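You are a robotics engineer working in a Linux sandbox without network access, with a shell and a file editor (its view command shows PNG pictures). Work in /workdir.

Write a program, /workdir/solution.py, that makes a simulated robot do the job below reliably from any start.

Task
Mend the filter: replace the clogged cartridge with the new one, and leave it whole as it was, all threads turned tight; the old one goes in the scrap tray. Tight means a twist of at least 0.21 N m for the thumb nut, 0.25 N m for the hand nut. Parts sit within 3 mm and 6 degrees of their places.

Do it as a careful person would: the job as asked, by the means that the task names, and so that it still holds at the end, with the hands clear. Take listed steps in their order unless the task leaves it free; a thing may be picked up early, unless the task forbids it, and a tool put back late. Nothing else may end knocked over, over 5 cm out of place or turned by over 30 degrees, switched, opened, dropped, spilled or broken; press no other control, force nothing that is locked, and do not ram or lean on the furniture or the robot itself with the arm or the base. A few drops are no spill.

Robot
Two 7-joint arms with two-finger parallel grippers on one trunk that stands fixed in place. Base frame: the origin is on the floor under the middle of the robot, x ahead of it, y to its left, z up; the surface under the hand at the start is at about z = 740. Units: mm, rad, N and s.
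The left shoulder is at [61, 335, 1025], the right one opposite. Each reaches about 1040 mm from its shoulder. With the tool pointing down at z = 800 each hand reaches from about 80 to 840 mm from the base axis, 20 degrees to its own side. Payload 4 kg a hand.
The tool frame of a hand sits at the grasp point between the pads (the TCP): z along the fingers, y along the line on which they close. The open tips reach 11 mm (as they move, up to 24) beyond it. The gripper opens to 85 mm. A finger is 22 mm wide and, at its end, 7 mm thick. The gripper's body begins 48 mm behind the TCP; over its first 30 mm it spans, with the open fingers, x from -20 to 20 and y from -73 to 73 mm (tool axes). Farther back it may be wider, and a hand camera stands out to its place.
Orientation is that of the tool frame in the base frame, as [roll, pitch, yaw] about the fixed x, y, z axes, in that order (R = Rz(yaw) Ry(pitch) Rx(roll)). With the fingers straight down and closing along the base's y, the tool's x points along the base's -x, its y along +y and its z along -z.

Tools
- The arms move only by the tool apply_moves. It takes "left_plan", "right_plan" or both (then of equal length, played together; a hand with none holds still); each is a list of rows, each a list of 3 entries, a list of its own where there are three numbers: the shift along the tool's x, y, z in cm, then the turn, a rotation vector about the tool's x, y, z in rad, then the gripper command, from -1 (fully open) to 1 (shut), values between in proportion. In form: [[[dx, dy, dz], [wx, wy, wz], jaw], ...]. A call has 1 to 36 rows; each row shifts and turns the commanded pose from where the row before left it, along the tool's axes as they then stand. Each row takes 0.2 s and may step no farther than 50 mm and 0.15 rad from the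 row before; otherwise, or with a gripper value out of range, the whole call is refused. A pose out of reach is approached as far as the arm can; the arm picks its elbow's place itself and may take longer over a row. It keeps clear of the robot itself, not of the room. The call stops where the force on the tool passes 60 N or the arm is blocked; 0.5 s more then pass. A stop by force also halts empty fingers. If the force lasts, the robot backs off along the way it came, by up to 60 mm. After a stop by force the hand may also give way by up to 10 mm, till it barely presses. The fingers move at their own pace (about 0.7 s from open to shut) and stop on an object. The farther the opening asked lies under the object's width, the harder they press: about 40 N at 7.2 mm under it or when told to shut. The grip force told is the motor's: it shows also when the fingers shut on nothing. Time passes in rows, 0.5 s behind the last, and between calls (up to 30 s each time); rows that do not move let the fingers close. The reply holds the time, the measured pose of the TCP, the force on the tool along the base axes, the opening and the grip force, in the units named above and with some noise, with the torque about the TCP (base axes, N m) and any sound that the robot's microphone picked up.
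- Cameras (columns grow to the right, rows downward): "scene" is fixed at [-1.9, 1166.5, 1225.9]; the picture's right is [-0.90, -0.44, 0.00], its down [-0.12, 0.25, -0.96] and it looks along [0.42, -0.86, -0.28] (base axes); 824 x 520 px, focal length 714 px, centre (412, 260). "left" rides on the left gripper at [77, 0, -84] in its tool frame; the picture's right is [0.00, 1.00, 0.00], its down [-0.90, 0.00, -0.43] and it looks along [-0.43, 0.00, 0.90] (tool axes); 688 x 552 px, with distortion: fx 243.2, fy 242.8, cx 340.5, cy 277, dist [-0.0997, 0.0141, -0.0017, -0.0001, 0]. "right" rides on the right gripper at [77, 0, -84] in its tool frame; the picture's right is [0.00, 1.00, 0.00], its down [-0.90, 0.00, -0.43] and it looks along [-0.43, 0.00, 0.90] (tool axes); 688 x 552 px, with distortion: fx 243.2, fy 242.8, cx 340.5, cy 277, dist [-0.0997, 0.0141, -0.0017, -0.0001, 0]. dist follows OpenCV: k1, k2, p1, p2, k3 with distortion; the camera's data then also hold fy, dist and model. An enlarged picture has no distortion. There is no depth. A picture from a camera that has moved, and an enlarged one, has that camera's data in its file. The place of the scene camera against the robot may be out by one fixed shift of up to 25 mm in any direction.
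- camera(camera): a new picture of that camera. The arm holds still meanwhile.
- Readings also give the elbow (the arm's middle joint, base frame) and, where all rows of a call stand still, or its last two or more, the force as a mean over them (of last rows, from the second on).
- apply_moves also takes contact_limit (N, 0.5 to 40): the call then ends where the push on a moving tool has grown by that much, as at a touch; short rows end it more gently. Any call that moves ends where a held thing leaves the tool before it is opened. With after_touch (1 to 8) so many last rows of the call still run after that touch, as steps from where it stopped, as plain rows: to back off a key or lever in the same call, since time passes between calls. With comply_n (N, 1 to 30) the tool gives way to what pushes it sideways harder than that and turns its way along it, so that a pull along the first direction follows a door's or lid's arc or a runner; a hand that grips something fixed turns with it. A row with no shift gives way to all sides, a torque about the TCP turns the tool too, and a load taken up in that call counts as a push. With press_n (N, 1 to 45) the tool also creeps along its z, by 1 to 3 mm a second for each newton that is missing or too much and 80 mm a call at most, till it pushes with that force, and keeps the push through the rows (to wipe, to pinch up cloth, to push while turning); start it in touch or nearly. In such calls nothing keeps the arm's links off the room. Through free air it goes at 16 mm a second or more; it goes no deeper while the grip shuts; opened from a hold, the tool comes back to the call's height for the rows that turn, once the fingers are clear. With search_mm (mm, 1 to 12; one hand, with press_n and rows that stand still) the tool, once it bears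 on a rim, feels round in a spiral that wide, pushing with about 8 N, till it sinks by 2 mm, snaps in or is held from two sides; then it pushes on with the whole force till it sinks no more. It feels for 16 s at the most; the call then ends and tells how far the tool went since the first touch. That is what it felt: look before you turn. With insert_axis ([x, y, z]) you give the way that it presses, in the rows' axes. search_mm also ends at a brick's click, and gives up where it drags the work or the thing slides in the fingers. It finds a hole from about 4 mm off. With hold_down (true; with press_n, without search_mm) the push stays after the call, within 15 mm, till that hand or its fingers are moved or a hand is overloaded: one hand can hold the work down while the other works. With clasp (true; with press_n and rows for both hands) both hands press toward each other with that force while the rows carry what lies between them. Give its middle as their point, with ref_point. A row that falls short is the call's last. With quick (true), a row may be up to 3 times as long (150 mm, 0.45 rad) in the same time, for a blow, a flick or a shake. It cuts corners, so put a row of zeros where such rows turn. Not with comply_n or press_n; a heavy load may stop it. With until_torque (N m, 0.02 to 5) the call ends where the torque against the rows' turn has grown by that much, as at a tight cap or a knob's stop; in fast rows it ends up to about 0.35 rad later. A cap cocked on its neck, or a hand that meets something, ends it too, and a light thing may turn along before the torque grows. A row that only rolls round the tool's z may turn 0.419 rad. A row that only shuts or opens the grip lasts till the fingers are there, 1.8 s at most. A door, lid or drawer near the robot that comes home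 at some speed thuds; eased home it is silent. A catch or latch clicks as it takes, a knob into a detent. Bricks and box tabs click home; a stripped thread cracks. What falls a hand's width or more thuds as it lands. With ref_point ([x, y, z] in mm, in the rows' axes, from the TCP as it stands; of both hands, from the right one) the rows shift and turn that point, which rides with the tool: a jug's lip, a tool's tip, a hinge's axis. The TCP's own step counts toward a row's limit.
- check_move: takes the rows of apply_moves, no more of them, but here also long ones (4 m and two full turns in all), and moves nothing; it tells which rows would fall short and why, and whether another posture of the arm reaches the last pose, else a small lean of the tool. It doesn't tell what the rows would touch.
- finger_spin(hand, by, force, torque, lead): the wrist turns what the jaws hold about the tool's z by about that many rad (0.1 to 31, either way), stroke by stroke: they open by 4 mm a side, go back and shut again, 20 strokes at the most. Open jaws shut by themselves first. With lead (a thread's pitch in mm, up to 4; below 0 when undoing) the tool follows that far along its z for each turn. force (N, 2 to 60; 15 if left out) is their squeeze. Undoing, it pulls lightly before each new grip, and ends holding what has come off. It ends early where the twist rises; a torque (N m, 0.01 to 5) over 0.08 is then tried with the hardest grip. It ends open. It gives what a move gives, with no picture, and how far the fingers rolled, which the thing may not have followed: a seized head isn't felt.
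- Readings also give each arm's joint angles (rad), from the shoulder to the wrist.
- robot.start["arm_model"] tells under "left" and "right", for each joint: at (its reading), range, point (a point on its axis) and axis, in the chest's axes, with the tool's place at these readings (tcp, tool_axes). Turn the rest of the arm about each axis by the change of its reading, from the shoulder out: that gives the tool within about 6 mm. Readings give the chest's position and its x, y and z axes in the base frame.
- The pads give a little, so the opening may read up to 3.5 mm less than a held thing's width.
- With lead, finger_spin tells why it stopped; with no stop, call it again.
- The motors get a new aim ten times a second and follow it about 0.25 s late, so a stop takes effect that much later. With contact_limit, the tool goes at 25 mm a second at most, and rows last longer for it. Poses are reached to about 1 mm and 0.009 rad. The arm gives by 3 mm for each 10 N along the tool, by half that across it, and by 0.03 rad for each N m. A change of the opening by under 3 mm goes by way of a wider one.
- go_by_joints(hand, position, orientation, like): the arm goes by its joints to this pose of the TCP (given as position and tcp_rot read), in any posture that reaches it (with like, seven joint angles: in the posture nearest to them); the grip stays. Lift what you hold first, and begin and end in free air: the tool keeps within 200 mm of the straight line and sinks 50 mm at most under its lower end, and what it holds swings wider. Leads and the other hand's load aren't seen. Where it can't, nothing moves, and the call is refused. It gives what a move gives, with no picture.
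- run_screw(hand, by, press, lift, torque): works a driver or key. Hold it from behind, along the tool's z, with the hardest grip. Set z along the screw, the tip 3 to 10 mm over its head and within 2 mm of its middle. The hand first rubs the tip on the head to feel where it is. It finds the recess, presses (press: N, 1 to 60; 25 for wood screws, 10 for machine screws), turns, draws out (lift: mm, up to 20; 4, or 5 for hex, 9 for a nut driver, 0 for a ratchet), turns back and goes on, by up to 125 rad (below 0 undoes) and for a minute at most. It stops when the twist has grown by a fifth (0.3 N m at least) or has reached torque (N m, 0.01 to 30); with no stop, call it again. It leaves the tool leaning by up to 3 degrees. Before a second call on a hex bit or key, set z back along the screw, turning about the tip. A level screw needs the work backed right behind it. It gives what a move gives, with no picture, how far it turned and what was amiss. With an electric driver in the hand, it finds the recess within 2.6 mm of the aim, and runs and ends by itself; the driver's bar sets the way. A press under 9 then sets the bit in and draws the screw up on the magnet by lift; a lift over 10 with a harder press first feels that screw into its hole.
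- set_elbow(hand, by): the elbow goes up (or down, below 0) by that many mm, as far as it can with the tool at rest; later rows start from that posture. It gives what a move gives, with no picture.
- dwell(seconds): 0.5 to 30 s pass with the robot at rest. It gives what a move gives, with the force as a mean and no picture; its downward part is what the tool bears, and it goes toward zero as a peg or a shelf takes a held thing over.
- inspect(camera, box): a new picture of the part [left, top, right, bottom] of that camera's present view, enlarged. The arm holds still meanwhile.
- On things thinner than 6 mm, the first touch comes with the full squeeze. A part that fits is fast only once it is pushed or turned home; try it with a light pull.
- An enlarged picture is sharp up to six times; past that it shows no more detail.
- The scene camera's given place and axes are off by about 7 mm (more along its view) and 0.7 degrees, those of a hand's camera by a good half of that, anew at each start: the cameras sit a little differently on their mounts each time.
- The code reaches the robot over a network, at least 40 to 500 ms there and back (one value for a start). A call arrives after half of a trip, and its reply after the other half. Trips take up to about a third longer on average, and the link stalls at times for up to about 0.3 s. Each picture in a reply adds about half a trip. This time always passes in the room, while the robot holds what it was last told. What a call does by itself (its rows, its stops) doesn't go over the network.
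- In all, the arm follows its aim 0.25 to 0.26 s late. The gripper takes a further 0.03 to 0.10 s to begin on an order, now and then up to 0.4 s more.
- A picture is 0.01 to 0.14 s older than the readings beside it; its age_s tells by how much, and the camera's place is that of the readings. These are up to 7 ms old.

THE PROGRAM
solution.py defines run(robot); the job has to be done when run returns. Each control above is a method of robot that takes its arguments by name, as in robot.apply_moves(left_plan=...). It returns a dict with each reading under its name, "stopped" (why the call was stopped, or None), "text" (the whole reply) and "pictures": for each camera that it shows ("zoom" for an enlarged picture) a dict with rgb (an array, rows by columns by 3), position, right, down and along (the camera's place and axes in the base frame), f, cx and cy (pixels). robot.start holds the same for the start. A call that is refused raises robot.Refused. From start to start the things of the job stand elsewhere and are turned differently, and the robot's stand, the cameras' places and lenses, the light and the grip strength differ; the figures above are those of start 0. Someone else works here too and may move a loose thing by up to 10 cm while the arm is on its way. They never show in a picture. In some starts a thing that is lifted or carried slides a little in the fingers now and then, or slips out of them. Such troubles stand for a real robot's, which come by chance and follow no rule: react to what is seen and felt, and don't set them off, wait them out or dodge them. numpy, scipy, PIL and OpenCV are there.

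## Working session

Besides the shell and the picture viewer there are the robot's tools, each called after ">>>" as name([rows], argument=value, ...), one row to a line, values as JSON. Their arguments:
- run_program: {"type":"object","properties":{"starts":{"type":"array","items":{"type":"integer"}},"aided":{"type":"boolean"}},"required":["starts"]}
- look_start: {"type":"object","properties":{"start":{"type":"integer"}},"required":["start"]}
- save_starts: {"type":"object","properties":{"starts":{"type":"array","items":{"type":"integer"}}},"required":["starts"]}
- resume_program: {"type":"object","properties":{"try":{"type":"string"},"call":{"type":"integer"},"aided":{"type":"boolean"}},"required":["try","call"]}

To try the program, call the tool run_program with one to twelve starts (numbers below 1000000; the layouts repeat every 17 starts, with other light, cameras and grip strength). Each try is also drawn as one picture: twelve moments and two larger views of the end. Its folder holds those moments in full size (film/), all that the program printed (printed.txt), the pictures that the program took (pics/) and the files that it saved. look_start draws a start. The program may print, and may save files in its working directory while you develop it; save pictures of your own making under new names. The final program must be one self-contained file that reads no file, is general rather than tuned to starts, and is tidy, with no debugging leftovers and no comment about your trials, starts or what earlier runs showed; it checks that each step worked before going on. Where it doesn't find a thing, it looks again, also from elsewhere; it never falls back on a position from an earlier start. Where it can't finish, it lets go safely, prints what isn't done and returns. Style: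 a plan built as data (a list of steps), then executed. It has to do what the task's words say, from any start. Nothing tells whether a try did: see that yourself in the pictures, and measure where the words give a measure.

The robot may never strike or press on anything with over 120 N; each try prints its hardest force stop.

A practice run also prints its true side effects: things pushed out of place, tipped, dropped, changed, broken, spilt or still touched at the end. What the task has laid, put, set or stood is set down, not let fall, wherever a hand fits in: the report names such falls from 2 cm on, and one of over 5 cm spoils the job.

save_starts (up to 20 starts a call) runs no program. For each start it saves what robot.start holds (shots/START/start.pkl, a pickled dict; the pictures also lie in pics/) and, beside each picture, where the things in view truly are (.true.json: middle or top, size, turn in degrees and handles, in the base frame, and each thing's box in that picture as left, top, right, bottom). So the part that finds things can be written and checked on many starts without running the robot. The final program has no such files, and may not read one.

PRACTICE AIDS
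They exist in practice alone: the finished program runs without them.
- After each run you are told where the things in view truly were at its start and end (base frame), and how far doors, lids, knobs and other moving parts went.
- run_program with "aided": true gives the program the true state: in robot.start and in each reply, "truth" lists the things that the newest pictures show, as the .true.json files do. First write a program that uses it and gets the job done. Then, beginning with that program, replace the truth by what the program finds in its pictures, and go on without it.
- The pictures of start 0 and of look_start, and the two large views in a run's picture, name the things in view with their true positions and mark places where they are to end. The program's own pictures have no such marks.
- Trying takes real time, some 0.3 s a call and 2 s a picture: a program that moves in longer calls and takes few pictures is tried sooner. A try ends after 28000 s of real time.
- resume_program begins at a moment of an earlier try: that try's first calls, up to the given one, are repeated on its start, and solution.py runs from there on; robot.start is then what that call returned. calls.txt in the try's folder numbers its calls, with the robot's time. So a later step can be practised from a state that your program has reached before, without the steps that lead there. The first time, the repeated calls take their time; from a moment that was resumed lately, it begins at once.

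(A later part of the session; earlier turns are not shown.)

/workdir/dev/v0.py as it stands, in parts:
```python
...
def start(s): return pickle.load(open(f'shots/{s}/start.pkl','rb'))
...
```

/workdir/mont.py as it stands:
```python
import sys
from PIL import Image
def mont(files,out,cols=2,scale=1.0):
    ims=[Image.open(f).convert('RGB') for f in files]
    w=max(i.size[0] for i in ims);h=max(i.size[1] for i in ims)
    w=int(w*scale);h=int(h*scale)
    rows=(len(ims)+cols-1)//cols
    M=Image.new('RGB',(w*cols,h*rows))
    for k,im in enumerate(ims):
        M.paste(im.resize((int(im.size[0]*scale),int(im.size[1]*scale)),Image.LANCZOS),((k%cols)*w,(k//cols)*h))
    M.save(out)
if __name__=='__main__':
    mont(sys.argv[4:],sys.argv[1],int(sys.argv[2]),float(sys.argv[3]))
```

View /tmp/m.png

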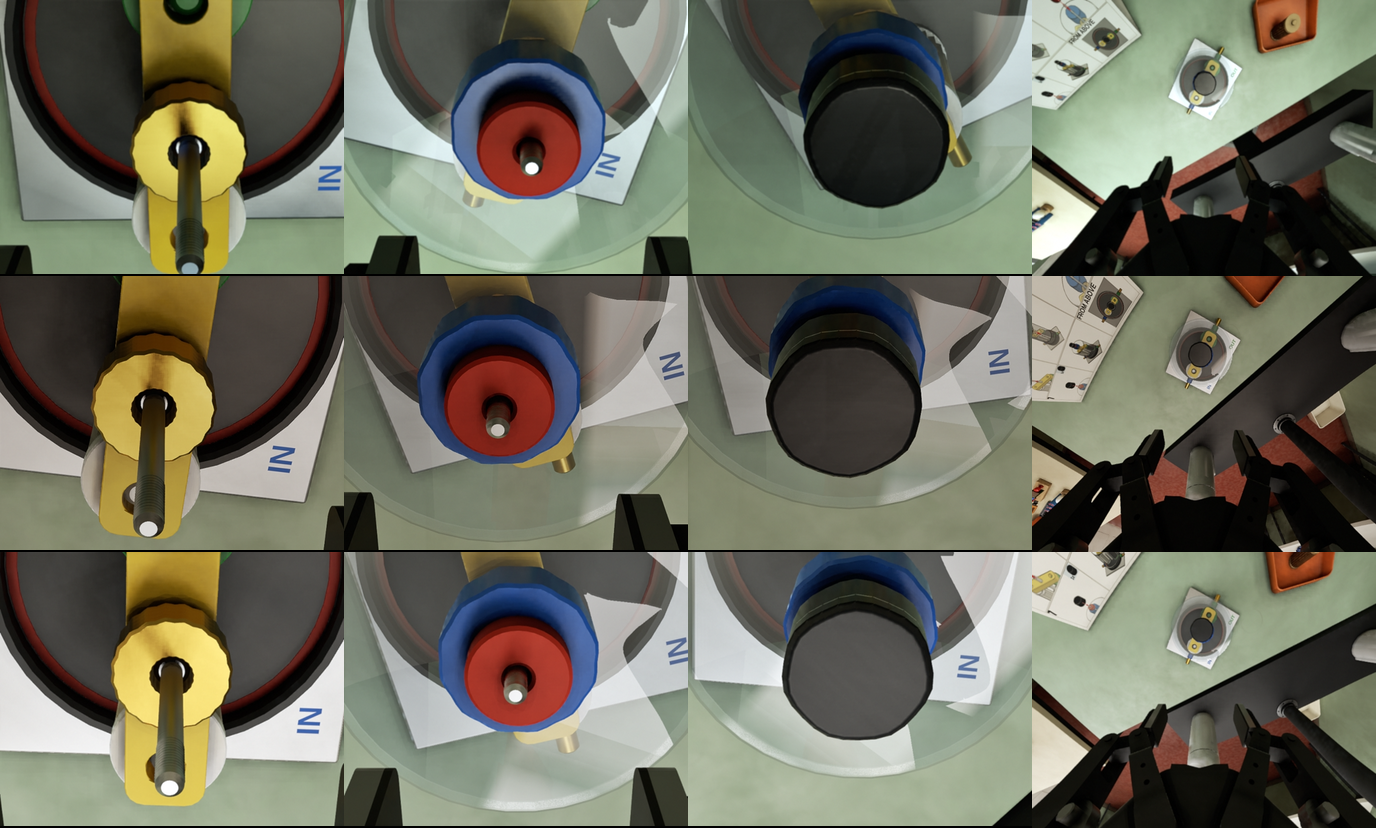

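```bash
cd /workdir && cp solution.py /tmp/solution_u2.py && rm -rf /tmp/src_u2 && cp -r src /tmp/src_u2
for s in 202 203 211; do echo == $s; cat runs/028_start$s/printed.txt | head; awk '{print $1,$2,$4}' runs/028_start$s/calls.txt | grep -v apply_moves | tail -48 | tr '\n' ';'; echo; done; head -5 runs/028_start202/calls.txt; grep -v "apply_moves$\|camera$\|inspect$\|joints$\|spin$" runs/028_start2{02,03,11}/calls.txt | head -20
```

```text
== 202
put_on: the fingers did not close on the filter cover
379 758.0 inspect;380 758.5 inspect;383 765.1 camera;384 765.9 inspect;387 771.9 inspect;407 799.8 inspect;413 811.0 inspect;415 814.7 go_by_joints;418 821.7 camera;419 822.2 inspect;422 826.8 inspect;442 855.3 inspect;496 1042.3 finger_spin;499 1045.6 inspect;501 1049.2 go_by_joints;504 1055.0 camera;508 1059.8 camera;509 1060.3 inspect;512 1063.8 camera;515 1068.4 inspect;530 1092.7 go_by_joints;533 1098.4 camera;534 1098.8 inspect;537 1103.1 camera;538 1103.7 inspect;541 1107.0 camera;544 1111.5 inspect;557 1128.8 inspect;565 1148.9 inspect;567 1152.7 go_by_joints;570 1156.3 camera;571 1156.8 inspect;574 1160.9 inspect;592 1183.7 inspect;602 1204.7 inspect;604 1207.8 go_by_joints;607 1211.8 camera;608 1212.3 inspect;611 1217.8 inspect;626 1238.2 inspect;675 1411.1 finger_spin;678 1414.4 inspect;680 1417.8 go_by_joints;683 1421.5 camera;685 1423.5 camera;688 1427.9 camera;689 1428.4 inspect;691 1430.8 go_by_joints;
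== 203
screw_on: the thumb nut is not where it was
357 659.3 inspect;359 666.0 go_by_joints;362 668.4 camera;363 668.6 inspect;364 668.8 inspect;367 673.6 camera;368 674.0 inspect;371 679.2 inspect;391 704.2 inspect;396 712.9 inspect;398 718.6 go_by_joints;401 721.6 camera;402 721.8 inspect;405 726.6 inspect;408 733.7 go_by_joints;411 736.5 camera;412 736.7 inspect;415 739.7 camera;416 739.9 inspect;419 742.3 camera;422 748.0 inspect;438 765.4 inspect;485 927.9 finger_spin;488 930.6 inspect;490 934.1 go_by_joints;493 939.6 camera;494 939.9 inspect;497 944.6 inspect;512 962.5 inspect;519 972.4 inspect;521 975.7 go_by_joints;524 978.3 camera;525 978.6 inspect;528 982.8 inspect;545 1000.0 inspect;555 1016.7 inspect;557 1020.2 go_by_joints;560 1024.3 camera;561 1024.6 inspect;564 1028.3 inspect;579 1044.7 inspect;627 1205.7 finger_spin;630 1208.6 inspect;632 1212.1 go_by_joints;635 1215.3 camera;638 1218.6 camera;639 1218.8 inspect;641 1220.7 go_by_joints;
== 211
put_on: the fingers met something over the clamp bar
390 808.4 inspect;393 813.2 camera;394 814.0 inspect;397 820.5 inspect;404 835.8 go_by_joints;407 841.3 camera;408 841.8 inspect;409 842.4 inspect;411 844.4 camera;412 844.9 inspect;413 845.4 inspect;416 850.2 camera;417 851.0 inspect;420 854.3 camera;423 860.5 inspect;440 883.0 inspect;447 895.8 inspect;449 901.7 go_by_joints;452 906.3 camera;453 906.8 inspect;456 914.3 inspect;471 934.2 inspect;519 1113.1 finger_spin;522 1116.5 inspect;524 1120.9 go_by_joints;527 1126.2 camera;528 1126.8 inspect;531 1131.0 inspect;546 1152.6 inspect;555 1167.0 inspect;557 1170.4 go_by_joints;560 1177.2 camera;561 1177.7 inspect;564 1184.5 inspect;578 1205.0 inspect;584 1217.2 inspect;586 1222.2 go_by_joints;589 1227.2 camera;590 1227.8 inspect;593 1233.9 inspect;607 1252.7 inspect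;652 1424.2 finger_spin;655 1427.7 inspect;657 1432.0 go_by_joints;660 1437.6 camera;663 1443.3 camera;664 1443.9 inspect;666 1446.6 go_by_joints;
1 4.2 s go_by_joints
2 5.4 s apply_moves
3 13.8 s go_by_joints
4 16.4 s apply_moves
5 17.9 s apply_moves
```

```bash
cd /workdir && cat > /tmp/chk2.py <<'E'
import sys,glob,os
sys.path.insert(0,'/workdir')
from mont import mont
fs=[]
for a in sys.argv[3:]:
    s,ns=a.split(':')
    d=f'/workdir/runs/{s}'
    calls=[l.split() for l in open(d+'/calls.txt') if l[0].isdigit()]
    shots=[int(c[0]) for c in calls if c[3] in('camera','inspect')]
    pics=[p for p in sorted(glob.glob(d+'/pics/*.png'),key=lambda p:int(os.path.basename(p).split('_')[0])) if not os.path.basename(p).startswith('000')]
    fs+=[pics[shots.index(int(n))] for n in ns.split(',')]
mont(fs,'/tmp/m.png',int(sys.argv[1]),float(sys.argv[2]))
E
python3 /tmp/chk2.py 4 0.5 028_start202:512,515,541,544 028_start203:401,405,415,422 028_start211:393,397,416,423
```

```text
(no output)
```

View /tmp/m.png

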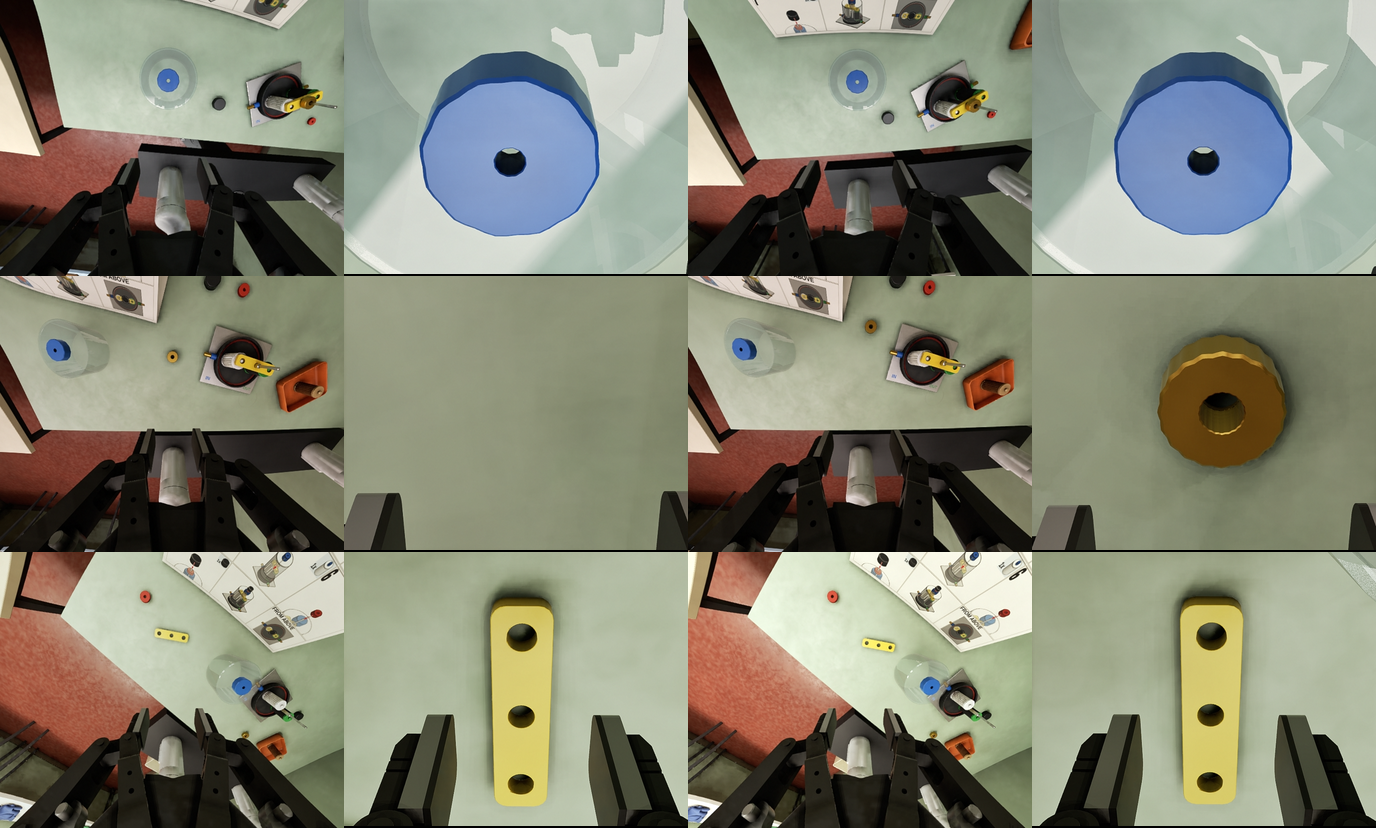

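```bash
cd /workdir && ls dev && cat dev/drops.py dev/x_hazard.py && cat dev/harness.py | head -120 && cat ev.py
```

```text
b_cand.py
b_fit.py
b_make.py
drops.py
ed.py
exp_head.py
harness.py
head.py
lib0.py
lint.py
load.py
pf.py
s1.py
s2.py
s3.py
s4.py
s5.py
s_make.py
s_tray.py
stow.py
t1.py
t_carry.py
t_fit.py
tr_make.py
v0.py
x1.py
x_hazard.py
x_probe.py
x_stow.py

# practice drops: the fingers open now and then on the way of a carried part
_rng = np.random.default_rng()
_D = dict(armed=False, hazard={})
_play = Hand.play
def _play2(s, rows, **options):
    job = _S["job"]
    if _D["armed"] and s.load and s.load not in job.fitted and not options:
        for k, row in enumerate(rows):
            if np.linalg.norm(row[0]) > 0.3 and _rng.uniform() < _D["hazard"].get(s.load, 0.0):
                _D["armed"] = False
                at = s.aim + sum(tool_axes(s.heading, s.lean) @ r[0] for r in rows[:k + 1]) * 10
                NOTE("DROP", s.load.name, "row", k, "of", len(rows), "foot", round(at[2] - s.load.grip - TABLE), "from axis", round(np.linalg.norm(at[:2] - job.axis)))
                rows = (rows + s.still(3))[:k + 3]
                _play(s, [[r[0], r[1], jaw_for(s.load.width + 20) if i >= k else r[2]] for i, r in enumerate(rows)])
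                s.play(s.still(3)); s.stopped = "dropped"; return
    _play(s, rows, **options)
Hand.play = _play2
_retrieve = Job.retrieve
def _retrieve2(s, part):
    t0 = _S["t"]; _retrieve(s, part); t = _truth(part); NOTE("RECOVERED", part.name, t, "in", round(_S["t"] - t0))
    if part in (WASHER, BAR) and part in s.places:
        xy = s.places[part]; h = s.hand; e = h.easy_heading(xy); h.jaw = -1.0
        s.travel(h.reachable([*(xy + 30 * unit(e)), TABLE + part.height + 100]), e); s.look_closely(xy, TABLE + part.height, part.radius + 10)
        _S["recs"][-1].update(face=part.name, xy=xy, tilt=_truth(part)[1])
Job.retrieve = _retrieve2
_track3 = Job.track_down
def _track4(s, part, near):
    if part in _D.setdefault("gone", set()): raise Trouble("gone")
    try: return _track3(s, part, near)
    except Trouble: _D["gone"].add(part); raise
Job.track_down = _track4
def _run(robot):
    job = Job(robot); failed = set()
    _D["hazard"] = HAZARD
    for action, part in PLAN:
        if part in failed: continue
        _D["armed"] = True
        if not job.attempt(action, part):
            NOTE("FAILED", action, part and part.name, part and _truth(part)); job.give_up(); failed |= job.lost | {part}; job.lost.clear()
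            if part is None or part in job.fitted: return
HAZARD = {HAND_NUT: 0.025, WASHER: 0.025, COVER: 0.025, THUMB_NUT: 0.025, BAR: 0.025, OLD: 0.05, NEW: 0.05}


import pickle, time, traceback
np.set_printoptions(suppress=True, linewidth=200, precision=2)
_LOG = open("log.txt", "w")
_FINE = open("fine.txt", "w")
_S = dict(t=0.0, n=0, truth={}, job=None, recs=[])
def NOTE(*a): print(f"[{_S['t']:.0f}/{_S['n']}]", *[x[:75] if isinstance(x, str) and x.startswith("stopped in") else x for x in a], file=_LOG, flush=True)
class _Spy:
    def __init__(s, robot):
        s.r = robot; s.start = robot.start; s.Refused = robot.Refused; s.see(robot.start)
    def see(s, r):
        job = _S["job"]; h = job and job.hand
        for t in r.get("truth", []) or []:
            n = t["name"]
            if "centre" not in t: continue
            c = np.array(t["centre"]); old = _S["truth"].get(n)
            if h and h.load and h.load.name == n:
                rel = (c - h.pos); rel[:2] = rel[:2] @ turn([0, 0, h.heading])[:2, :2]
                NOTE("   T held", n, rel.round(1), "tilt", t["tilt"], "foot", round(t["foot_top_z"][0] - h.pos[2] + h.load.grip, 1))
            elif old is None or np.abs(c - old[0]).max() > 1.5 or abs(t["tilt"] - old[1]) > 1 or (n == "filter head" and abs(t["yaw"] - old[2]) > 1):
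                NOTE("   T", n, t["centre"], "yaw", t["yaw"], "tilt", t["tilt"])
            _S["truth"][n] = (c, t["tilt"], t["yaw"])
    def __getattr__(s, name):
        def call(**k):
            r = getattr(s.r, name)(**k); _S["n"] += 1; _S["t"] = r.get("clock", _S["t"])
            if r.get("stopped") and "contact_limit" not in k and "until_torque" not in k: NOTE("   stopped:", r["stopped"])
            if "left_elbow" in r and r["left_elbow"][2] < _S.get("elbow", 1250) - 10: _S["elbow"] = r["left_elbow"][2]; NOTE("   low elbow", r["left_elbow"])
            txt = r.get("text", ""); h = _S["job"] and _S["job"].hand
            if h and h.load and "left_position" in r:
                print(f"[{_S['t']:.1f}/{_S['n']}]", h.load.name, r["left_position"], "foot", round(r["left_position"][2] - h.load.grip - 740), r["left_gripper_width"], r["left_grip_force"], r["left_wrist_force"], (r["stopped"] or "")[:60], file=_FINE, flush=True)
            for w in ("sound", "thud", "crack", "click"):
                if w in txt: NOTE("   heard:", txt[txt.index(w):txt.index(w) + 40].replace("\n", " | ")); break
            if r.get("pictures"):
                s.see(r); h = _S["job"].hand
                _S["recs"].append(dict(n=_S["n"], rot=h.rot.copy(), pos=h.pos.copy(), mount=_S["job"].mount.copy(), load=h.load and h.load.name, truth=r.get("truth")))
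            return r
        return call
_init = Job.__init__
def _init2(s, robot):
    _init(s, robot); _S["job"] = s
Job.__init__ = _init2
_locate = locate
def locate(view, part, xy, z, yaw=0.0, reach=12.0):
    f = _locate(view, part, xy, z, yaw, reach); t = _S["truth"].get(part.name)
    _S["recs"][-1].update(part=part.name, xy=np.array(xy), z=z, yaw=yaw, reach=reach)
    NOTE("   see", part.name, "NONE" if not f else f"{f.xy.round(1)} moved {(f.xy - xy).round(1)} err {t and (f.xy - t[0][:2]).round(1)} swell {f.swell:.2f} share {f.share:.2f}")
    return f
def _truth(part):
    t = _S["truth"].get(part.name); return t and (t[0] + [0, 0, 54.5 * (part is COVER) * (t[1] < 10)], t[1])
_track = Job.track_down
def _track2(s, part, near):
    n0 = _S["n"]
    try: r = _track(s, part, near)
    except Trouble:
        t = _truth(part); NOTE("MISSED", part.name, t); n1 = _S["n"]
        if t[0][2] > 700:
            for d in TRIANGLE:
                s.hover(t[0][:2] + d, max(HIGH, t[0][2] + 200)); s.look_closely(t[0][:2], t[0][2], part.radius + part.height / 2 + 20)
        _S["tracks"].append((part.name, n0, n1, t, None, s.relief(), _S["n"])); raise
    t = _truth(part); NOTE("TRACKED", part.name, r[0], "up", r[2], "err", r[0] - t[0], "tilt", t[1], "from axis", round(np.linalg.norm(t[0][:2] - s.axis)))
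    _S["tracks"].append((part.name, n0, _S["n"], t, r, s.relief(), _S["n"]))
    return r
Job.track_down = _track2
_S["tracks"] = []
_run = run
def run(robot):
    try: _run(_Spy(robot))
    except Exception:
        NOTE(traceback.format_exc()); print(traceback.format_exc()[-400:])
    finally:
        NOTE("END"); pickle.dump(_S["recs"], open("recs.pkl", "wb")); pickle.dump(_S["tracks"], open("tracks.pkl", "wb"))
import sys,glob,re
pat=sys.argv[2] if len(sys.argv)>2 else r'TROUBLE|LOST|heard|felt in|low elbow|spot taken|stopped:|Error'
for f in sorted(glob.glob(f'runs/{sys.argv[1]}*/log.txt')):
    out=[l.rstrip()[:int(sys.argv[3]) if len(sys.argv)>3 else 150] for l in open(f) if re.search(pat,l) and 'tighten' not in l.split()[1:2] or ('tighten' in pat and 'tighten' in l)]
    print('==',f.split('/')[1]); print('\n'.join(out)) if out else 0
```

```bash
cd /workdir && python3 ev.py 027 'DROP|TRACKED|MISSED|TROUBLE|FAILED|RECOVERED' 135 | awk '/start12[0369]|start131/{p=1;print;next} /^==/{p=0} p' | cut -c1-135 | head -120
```

```text
== 027_start120
[260/103] DROP hand nut row 2 of 4 foot 193 from axis 92
[264/105] TROUBLE the hand nut slipped out of the fingers
[367/167] TRACKED hand nut [413.5    8.19 759.  ] up [ 0.76 -0.65  0.  ] err [1.5  5.19 0.  ] tilt 89 from axis 193
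[377/170] TROUBLE the hand cannot get at the hand nut
[575/287] TRACKED hand nut [413.42   8.01 759.  ] up [ 0.76 -0.65  0.  ] err [1.42 5.01 0.  ] tilt 89 from axis 193
[584/290] TROUBLE the hand cannot get at the hand nut
[777/407] TRACKED hand nut [413.08   7.59 759.  ] up [ 0.76 -0.65  0.  ] err [1.08 4.59 0.  ] tilt 89 from axis 193
[785/410] TROUBLE the hand cannot get at the hand nut
[976/527] TRACKED hand nut [413.12   7.78 759.  ] up [ 0.76 -0.65  0.  ] err [1.12 4.78 0.  ] tilt 89 from axis 193
[984/530] TROUBLE the hand cannot get at the hand nut
[1173/647] TRACKED hand nut [413.28   7.89 759.  ] up [ 0.75 -0.66  0.  ] err [1.28 4.89 0.  ] tilt 89 from axis 193
[1181/650] TROUBLE the hand cannot get at the hand nut
[1181/650] FAILED unscrew hand nut (array([412.,   3., 759.]), 89)
[1274/714] DROP filter cover row 0 of 2 foot 104 from axis 199
[1277/716] TROUBLE the filter cover slipped out of the fingers
[1313/742] TRACKED filter cover [377.44 448.02 858.  ] up [0. 0. 1.] err [-1.56  1.02  0.5 ] tilt 0 from axis 253
[1396/792] TRACKED filter cover [289.29  48.5  858.  ] up [0. 0. 1.] err [-0.71  1.5   0.5 ] tilt 0 from axis 192
[1396/792] RECOVERED filter cover (array([290. ,  47. , 857.5]), 0) in 114
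[1590/856] DROP thumb nut row 3 of 4 foot 62 from axis 114
[1594/858] TROUBLE the thumb nut slipped out of the fingers
[1634/884] TRACKED thumb nut [532.34 -13.66 749.  ] up [0. 0. 1.] err [-0.66  1.34  1.  ] tilt 180 from axis 244
[1713/932] TRACKED thumb nut [556.42  52.2  755.  ] up [-0.12 -0.99  0.  ] err [-0.58  1.2  -1.  ] tilt 90 from axis 206
[1798/981] TRACKED thumb nut [374.18 483.88 749.  ] up [0. 0. 1.] err [-0.82  0.88  1.  ] tilt 0 from axis 289
[1804/984] RECOVERED thumb nut (array([375., 483., 748.]), 0) in 200
[1853/1016] DROP clamp bar row 1 of 3 foot 62 from axis 309
[1856/1018] TROUBLE the clamp bar slipped out of the fingers
[1899/1045] TRACKED clamp bar [397.38 519.19 745.  ] up [0. 0. 1.] err [-0.62  1.19  0.  ] tilt 0 from axis 322
[1966/1088] TRACKED clamp bar [364.94 780.4  744.09] up [ 0.06 -0.03  1.  ] err [-1.06  1.4  -0.91] tilt 0 from axis 584
[1966/1088] RECOVERED clamp bar (array([366., 779., 745.]), 0) in 102
[2024/1130] DROP clogged cartridge row 3 of 6 foot 62 from axis 214
[2028/1132] TROUBLE the clogged cartridge slipped out of the fingers
[2066/1158] TRACKED clogged cartridge [478.35  30.28 758.  ] up [0.93 0.36 0.  ] err [-3.65  0.28  0.  ] tilt 90 from axis 181
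[2160/1212] TRACKED clogged cartridge [446.96 533.16 775.  ] up [0. 0. 1.] err [-1.04  1.16 -3.  ] tilt 0 from axis 338
[2160/1212] RECOVERED clogged cartridge (array([448., 532., 778.]), 0) in 126
[2325/1321] DROP clamp bar row 2 of 5 foot 193 from axis 55
[2329/1323] TROUBLE the clamp bar slipped out of the fingers
[2377/1359] TRACKED clamp bar [427.83 306.28 750.44] up [0.11 0.08 0.99] err [-1.17  2.28 -0.56] tilt 7 from axis 109
[2440/1399] TRACKED clamp bar [482.54 424.96 745.  ] up [0. 0. 1.] err [-1.46  0.96  0.  ] tilt 0 from axis 239
[2440/1399] RECOVERED clamp bar (array([484., 424., 745.]), 0) in 107
[2745/1537] DROP filter cover row 0 of 2 foot 10 from axis 191
[2748/1539] TROUBLE the filter cover slipped out of the fingers
[2784/1565] TRACKED filter cover [289.11  49.42 858.  ] up [0. 0. 1.] err [-0.89  1.42  0.5 ] tilt 0 from axis 191
[2784/1565] RECOVERED filter cover (array([290. ,  48. , 857.5]), 0) in 29
== 027_start123
[239/104] DROP hand nut row 0 of 2 foot 41 from axis 140
[242/106] TROUBLE the hand nut slipped out of the fingers
[280/132] TRACKED hand nut [473.25  82.24 750.  ] up [0. 0. 1.] err [-0.75 -0.76  0.  ] tilt 0 from axis 148
[286/135] RECOVERED hand nut (array([474.,  83., 750.]), 0) in 33
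[596/299] DROP clamp bar row 4 of 5 foot 193 from axis 30
[599/301] TROUBLE the clamp bar slipped out of the fingers
[654/351] TRACKED clamp bar [353.97 169.77 841.  ] up [0. 0. 1.] err [-0.03 -1.23  0.  ] tilt 0 from axis 0
[654/351] RECOVERED clamp bar (array([354., 171., 841.]), 0) in 51
[738/413] DROP clogged cartridge row 1 of 2 foot 146 from axis 73
[741/415] TROUBLE the clogged cartridge slipped out of the fingers
[849/496] TRACKED clogged cartridge [627.89 -71.81 758.  ] up [-0.44 -0.9   0.  ] err [0.89 2.19 0.  ] tilt 90 from axis 366
[914/538] TRACKED clogged cartridge [521.35  13.09 758.  ] up [-0.52 -0.86 -0.  ] err [1.35 2.09 0.  ] tilt 90 from axis 230
[998/591] TRACKED clogged cartridge [449.64 631.48 775.  ] up [0. 0. 1.] err [-0.36 -0.52 -3.  ] tilt 0 from axis 472
[998/591] RECOVERED clogged cartridge (array([450., 632., 778.]), 0) in 253
[1088/657] DROP new cartridge row 2 of 3 foot 20 from axis 494
[1091/659] TROUBLE the new cartridge slipped out of the fingers
[1124/685] TRACKED new cartridge [423.05 666.86 758.  ] up [-0.52  0.85  0.  ] err [ 2.05 -4.14  0.  ] tilt 90 from axis 505
[1191/730] TRACKED new cartridge [360.67 761.59 775.  ] up [-0. -0. -1.] err [-0.33 -1.41 -3.  ] tilt 0 from axis 593
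[1191/730] RECOVERED new cartridge (array([361., 763., 778.]), 0) in 95
[1316/821] TROUBLE the fingers did not close on the thumb nut
[1354/850] DROP thumb nut row 0 of 3 foot 90 from axis 247
[1357/852] TROUBLE the thumb nut slipped out of the fingers
[1391/878] TRACKED thumb nut [384.42 415.66 749.  ] up [0. 0. 1.] err [ 0.42 -1.34  1.  ] tilt 0 from axis 249
[1467/932] TRACKED thumb nut [524.    10.08 749.  ] up [0. 0. 1.] err [ 0.   -0.92  1.  ] tilt 0 from axis 233
[1473/935] RECOVERED thumb nut (array([524.,  11., 748.]), 0) in 107
[1708/1042] DROP filter cover row 2 of 4 foot 160 from axis 158
[1712/1044] TROUBLE the filter cover slipped out of the fingers
[1742/1070] TRACKED filter cover [494.23 324.27 858.  ] up [0. 0. 1.] err [ 0.23 -0.73  0.5 ] tilt 0 from axis 209
[1765/1085] TROUBLE the filter cover slipped out of the fingers
[1793/1111] TRACKED filter cover [493.93 324.22 858.  ] up [0. 0. 1.] err [-0.07 -0.78  0.5 ] tilt 0 from axis 209
[1844/1151] TRACKED filter cover [360.24 446.96 858.  ] up [0. 0. 1.] err [-0.76 -1.04  0.5 ] tilt 0 from axis 278
[1844/1151] RECOVERED filter cover (array([361. , 448. , 857.5]), 0) in 75
[1870/1172] TROUBLE the filter cover slipped out of the fingers
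[1900/1198] TRACKED filter cover [359.23 391.15 858.  ] up [0. 0. 1.] err [-0.77 -0.85  0.5 ] tilt 0 from axis 222
[1900/1198] RECOVERED filter cover (array([360. , 392. , 857.5]), 0) in 24
[1975/1257] DROP sealing washer row 1 of 2 foot 192 from axis 113
[1978/1259] TROUBLE the sealing washer slipped out of the fingers
[2007/1285] TRACKED sealing washer [400.69 267.74 745.  ] up [0. 0. 1.] err [-0.31 -1.26  0.  ] tilt 0 from axis 110
[2012/1288] TROUBLE the hand cannot get at the sealing washer
[2040/1314] TRACKED sealing washer [400.98 267.93 745.  ] up [0. 0. 1.] err [-0.02 -1.07  0.  ] tilt 0 from axis 110
[2046/1317] TROUBLE the hand cannot get at the sealing washer
[2076/1343] TRACKED sealing washer [400.9  268.04 745.  ] up [0. 0. 1.] err [-0.1  -0.96  0.  ] tilt 0 from axis 110
[2082/1346] TROUBLE the hand cannot get at the sealing washer
[2114/1372] TRACKED sealing washer [400.75 268.06 745.  ] up [0. 0. 1.] err [-0.25 -0.94  0.  ] tilt 0 from axis 110
[2120/1375] TROUBLE the hand cannot get at the sealing washer
[2148/1401] TRACKED sealing washer [400.92 267.82 745.  ] up [0. 0. 1.] err [-0.08 -1.18  0.  ] tilt 0 from axis 110
[2155/1404] TROUBLE the hand cannot get at the sealing washer
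[2155/1404] FAILED put_on sealing washer (array([401., 269., 745.]), 0)
== 027_start126
[608/304] DROP clogged cartridge row 0 of 2 foot 83 from axis 86
[611/306] TROUBLE the clogged cartridge slipped out of the fingers
[640/332] TRACKED clogged cartridge [463.56 102.84 758.  ] up [ 0.06 -1.   -0.  ] err [1.56 2.84 0.  ] tilt 90 from axis 142
[708/378] TRACKED clogged cartridge [321.66 194.64 775.  ] up [0. 0. 1.] err [ 1.66 -0.36 -3.  ] tilt 0 from axis 176
[708/378] RECOVERED clogged cartridge (array([320., 195., 778.]), 0) in 91
[1096/610] DROP filter cover row 1 of 4 foot 192 from axis 80
[1099/612] TROUBLE the filter cover slipped out of the fingers
[1263/728] TRACKED filter cover [389.48 488.68 756.32] up [-0.53 -0.08 -0.85] err [-20.52  -3.32 -49.68] tilt 154 from axis 266
[1274/734] TROUBLE the hand cannot get at the filter cover
[1443/854] TRACKED filter cover [389.35 488.53 754.36] up [-0.18  0.72 -0.67] err [-20.65  -3.47 -51.64] tilt 154 from axis 265
[1449/857] TROUBLE the hand cannot get at the filter cover
[1611/976] TRACKED filter cover [389.16 488.31 754.17] up [ 0.12 -0.71  0.69] err [-20.84  -3.69 -51.83] tilt 154 from axis 265
[1628/986] TROUBLE the fingers met something over the filter cover
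[1795/1106] TRACKED filter cover [476.12 534.55 754.73] up [-0.   -0.28 -0.96] err [ 18.12  17.55 -51.27] tilt 154 from axis 280
[1802/1109] TROUBLE the hand cannot get at the filter cover
[1959/1229] TRACKED filter cover [475.86 535.13 752.99] up [-0.67  0.29 -0.69] err [ 17.86  18.13 -53.01] tilt 154 from axis 280
[1965/1232] TROUBLE the hand cannot get at the filter cover
[1965/1232] FAILED put_on filter cover (array([458., 517., 806.]), 154)
[2018/1267] TROUBLE the sealing washer did not go on
[2061/1303] TRACKED sealing washer [434.59 426.41 745.  ] up [0. 0. 1.] err [2.59 0.41 0.  ] tilt 0 from axis 199
[2061/1303] RECOVERED sealing washer (array([432., 426., 745.]), 0) in 24
[2112/1342] TROUBLE the sealing washer did not go on
[2156/1378] TRACKED sealing washer [434.33 426.67 745.  ] up [0. 0. 1.] err [2.33 0.67 0.  ] tilt 0 from axis 199
[2156/1378] RECOVERED sealing washer (array([432., 426., 745.]), 0) in 27
[2198/1409] TROUBLE the sealing washer did not go on
[2238/1445] TRACKED sealing washer [433.87 426.6  745.  ] up [0. 0. 1.] err [1.87 0.6  0.  ] tilt 0 from axis 199
```

```bash
cd /workdir && cat dev/exp_head.py | head -40; cat mkexp.py | head -30; cat dev/ed.py; cat build.sh; grep -n "calibrated\|survey" runs/027_start120/log.txt runs/027_start123/log.txt | cut -c1-420; sed -n '165,172p' runs/027_start120/calls.txt; python3 - <<'E'
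import pickle
s=pickle.load(open('/workdir/shots/0/start.pkl','rb')) if __import__('os').path.exists('/workdir/shots/0/start.pkl') else None
print(s and list(s))
E
ls shots | tr '\n' ' '
```

```text
np.set_printoptions(suppress=True, linewidth=200, precision=2)
_LOG = open("log.txt", "w")
def NOTE(*a): print(*a, file=_LOG, flush=True)
def tr(r, name):
    return next((t for t in r["truth"] if t["name"] == name), None)
def quick(robot):
    job = Job(robot); hand = job.hand
    job.axis = np.array(tr(robot.start, "filter head")["centre"][:2])
    job.hands["right"].stow(); hand.go(hand.reachable([*hand.aim[:2], HIGH + 75])); hand.unwind()
    return job, hand
import sys,pickle
d=pickle.load(open('shots/2/start.pkl','rb'))
src=open('src/00_head.py').read()+open('src/10_hand.py').read()
src+=f"\nMODEL={d['arm_model']!r}\nCHEST={d['chest position']!r}\n"
src+='''
np.set_printoptions(suppress=True,linewidth=200,precision=1)
def mk(robot,heading=None):
    r=robot.dwell(seconds=0.5);r['arm_model']=MODEL;r['chest position']=CHEST;robot.start=r
    h=Hand(robot,'left');h.heading=h.within_range(h.pos,h.heading)
    rd=h.read
    def read(r):
        rd(r);print(round(r['clock'],1),h.pos,h.width,r['left_grip_force'],h.force,(r['stopped'] or '')[:70],'THUD' if 'thud' in r['text'] else '')
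    h.read=read
    return h
def truth(robot,name,cam='scene'):
    r=robot.camera(camera=cam);print([(t['centre'],t['tilt']) for t in r['truth'] if t['name']==name])
'''
open('solution.py','w').write(src+sys.stdin.read())
def sub(p,a,b):
    s=open(p).read(); assert s.count(a)==1,(p,a,s.count(a)); open(p,'w').write(s.replace(a,b))
D='src/00_head.py';H='src/10_hand.py';S='src/20_sight.py';F='src/22_fallen.py';J='src/30_job.py'
#!/bin/sh
cd /workdir
if [ "$1" = dev ]; then cat src/*.py dev/harness.py > solution.py; else cat src/*.py | grep -v '^ *NOTE(' > solution.py; fi
python3 -c "import ast;ast.parse(open('solution.py').read())" && wc -l solution.py
runs/027_start120/log.txt:12:[0/0] STEP survey None
runs/027_start120/log.txt:20:[61/33] calibrated [ 2.59 -0.56  4.49 -0.    0.    0.  ] [410.68 195.57] 0.2 6
runs/027_start120/log.txt:23:[74/43] survey [410.68 195.57] 138.0 (array([430.66, -86.65]), 1.6092389156497575) dict_values([array([464.99, 421.82])]) [('filter cover', array([357., 567.])), ('clamp bar', array([366., 780.])), ('hand nut', array([522., 645.])), ('thumb nut', array([561.,  54.])), ('sealing washer', array([366., 399.]))]
runs/027_start123/log.txt:11:[0/0] STEP survey None
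runs/027_start123/log.txt:20:[50/33] calibrated [-3.96  1.92  4.63 -0.   -0.   -0.  ] [354.16 170.72] 0.19 6
runs/027_start123/log.txt:23:[63/43] survey [354.16 170.72] 126.0 (array([ 401.42, -137.88]), 1.3734008294274058) dict_values([array([231.77, 363.84])]) [('filter cover', array([456., 360.])), ('clamp bar', array([360., 549.])), ('hand nut', array([519.,  33.])), ('thumb nut', array([480., 549.])), ('sealing washer', array([558., 585.]))]
165 365.2 s apply_moves
166 366.6 s apply_moves
167 367.0 s inspect
168 374.9 s apply_moves
169 377.2 s apply_moves
170 377.5 s camera
171 379.2 s apply_moves
172 380.2 s apply_moves
['stopped', 'text', 'clock', 'left_position', 'left_tcp_rot', 'left_wrist_force', 'left_torque', 'left_gripper_width', 'left_grip_force', 'left_joint angles', 'left_elbow', 'right_position', 'right_tcp_rot', 'right_wrist_force', 'right_torque', 'right_gripper_width', 'right_grip_force', 'right_joint angles', 'right_elbow', 'chest position', 'chest axes', 'pictures', 'arm_model']
0 1 10 100 101 102 103 104 105 106 107 108 109 11 110 111 112 113 114 115 116 117 118 119 12 13 14 15 16 2 3 4 5 6 7 8 9 
```

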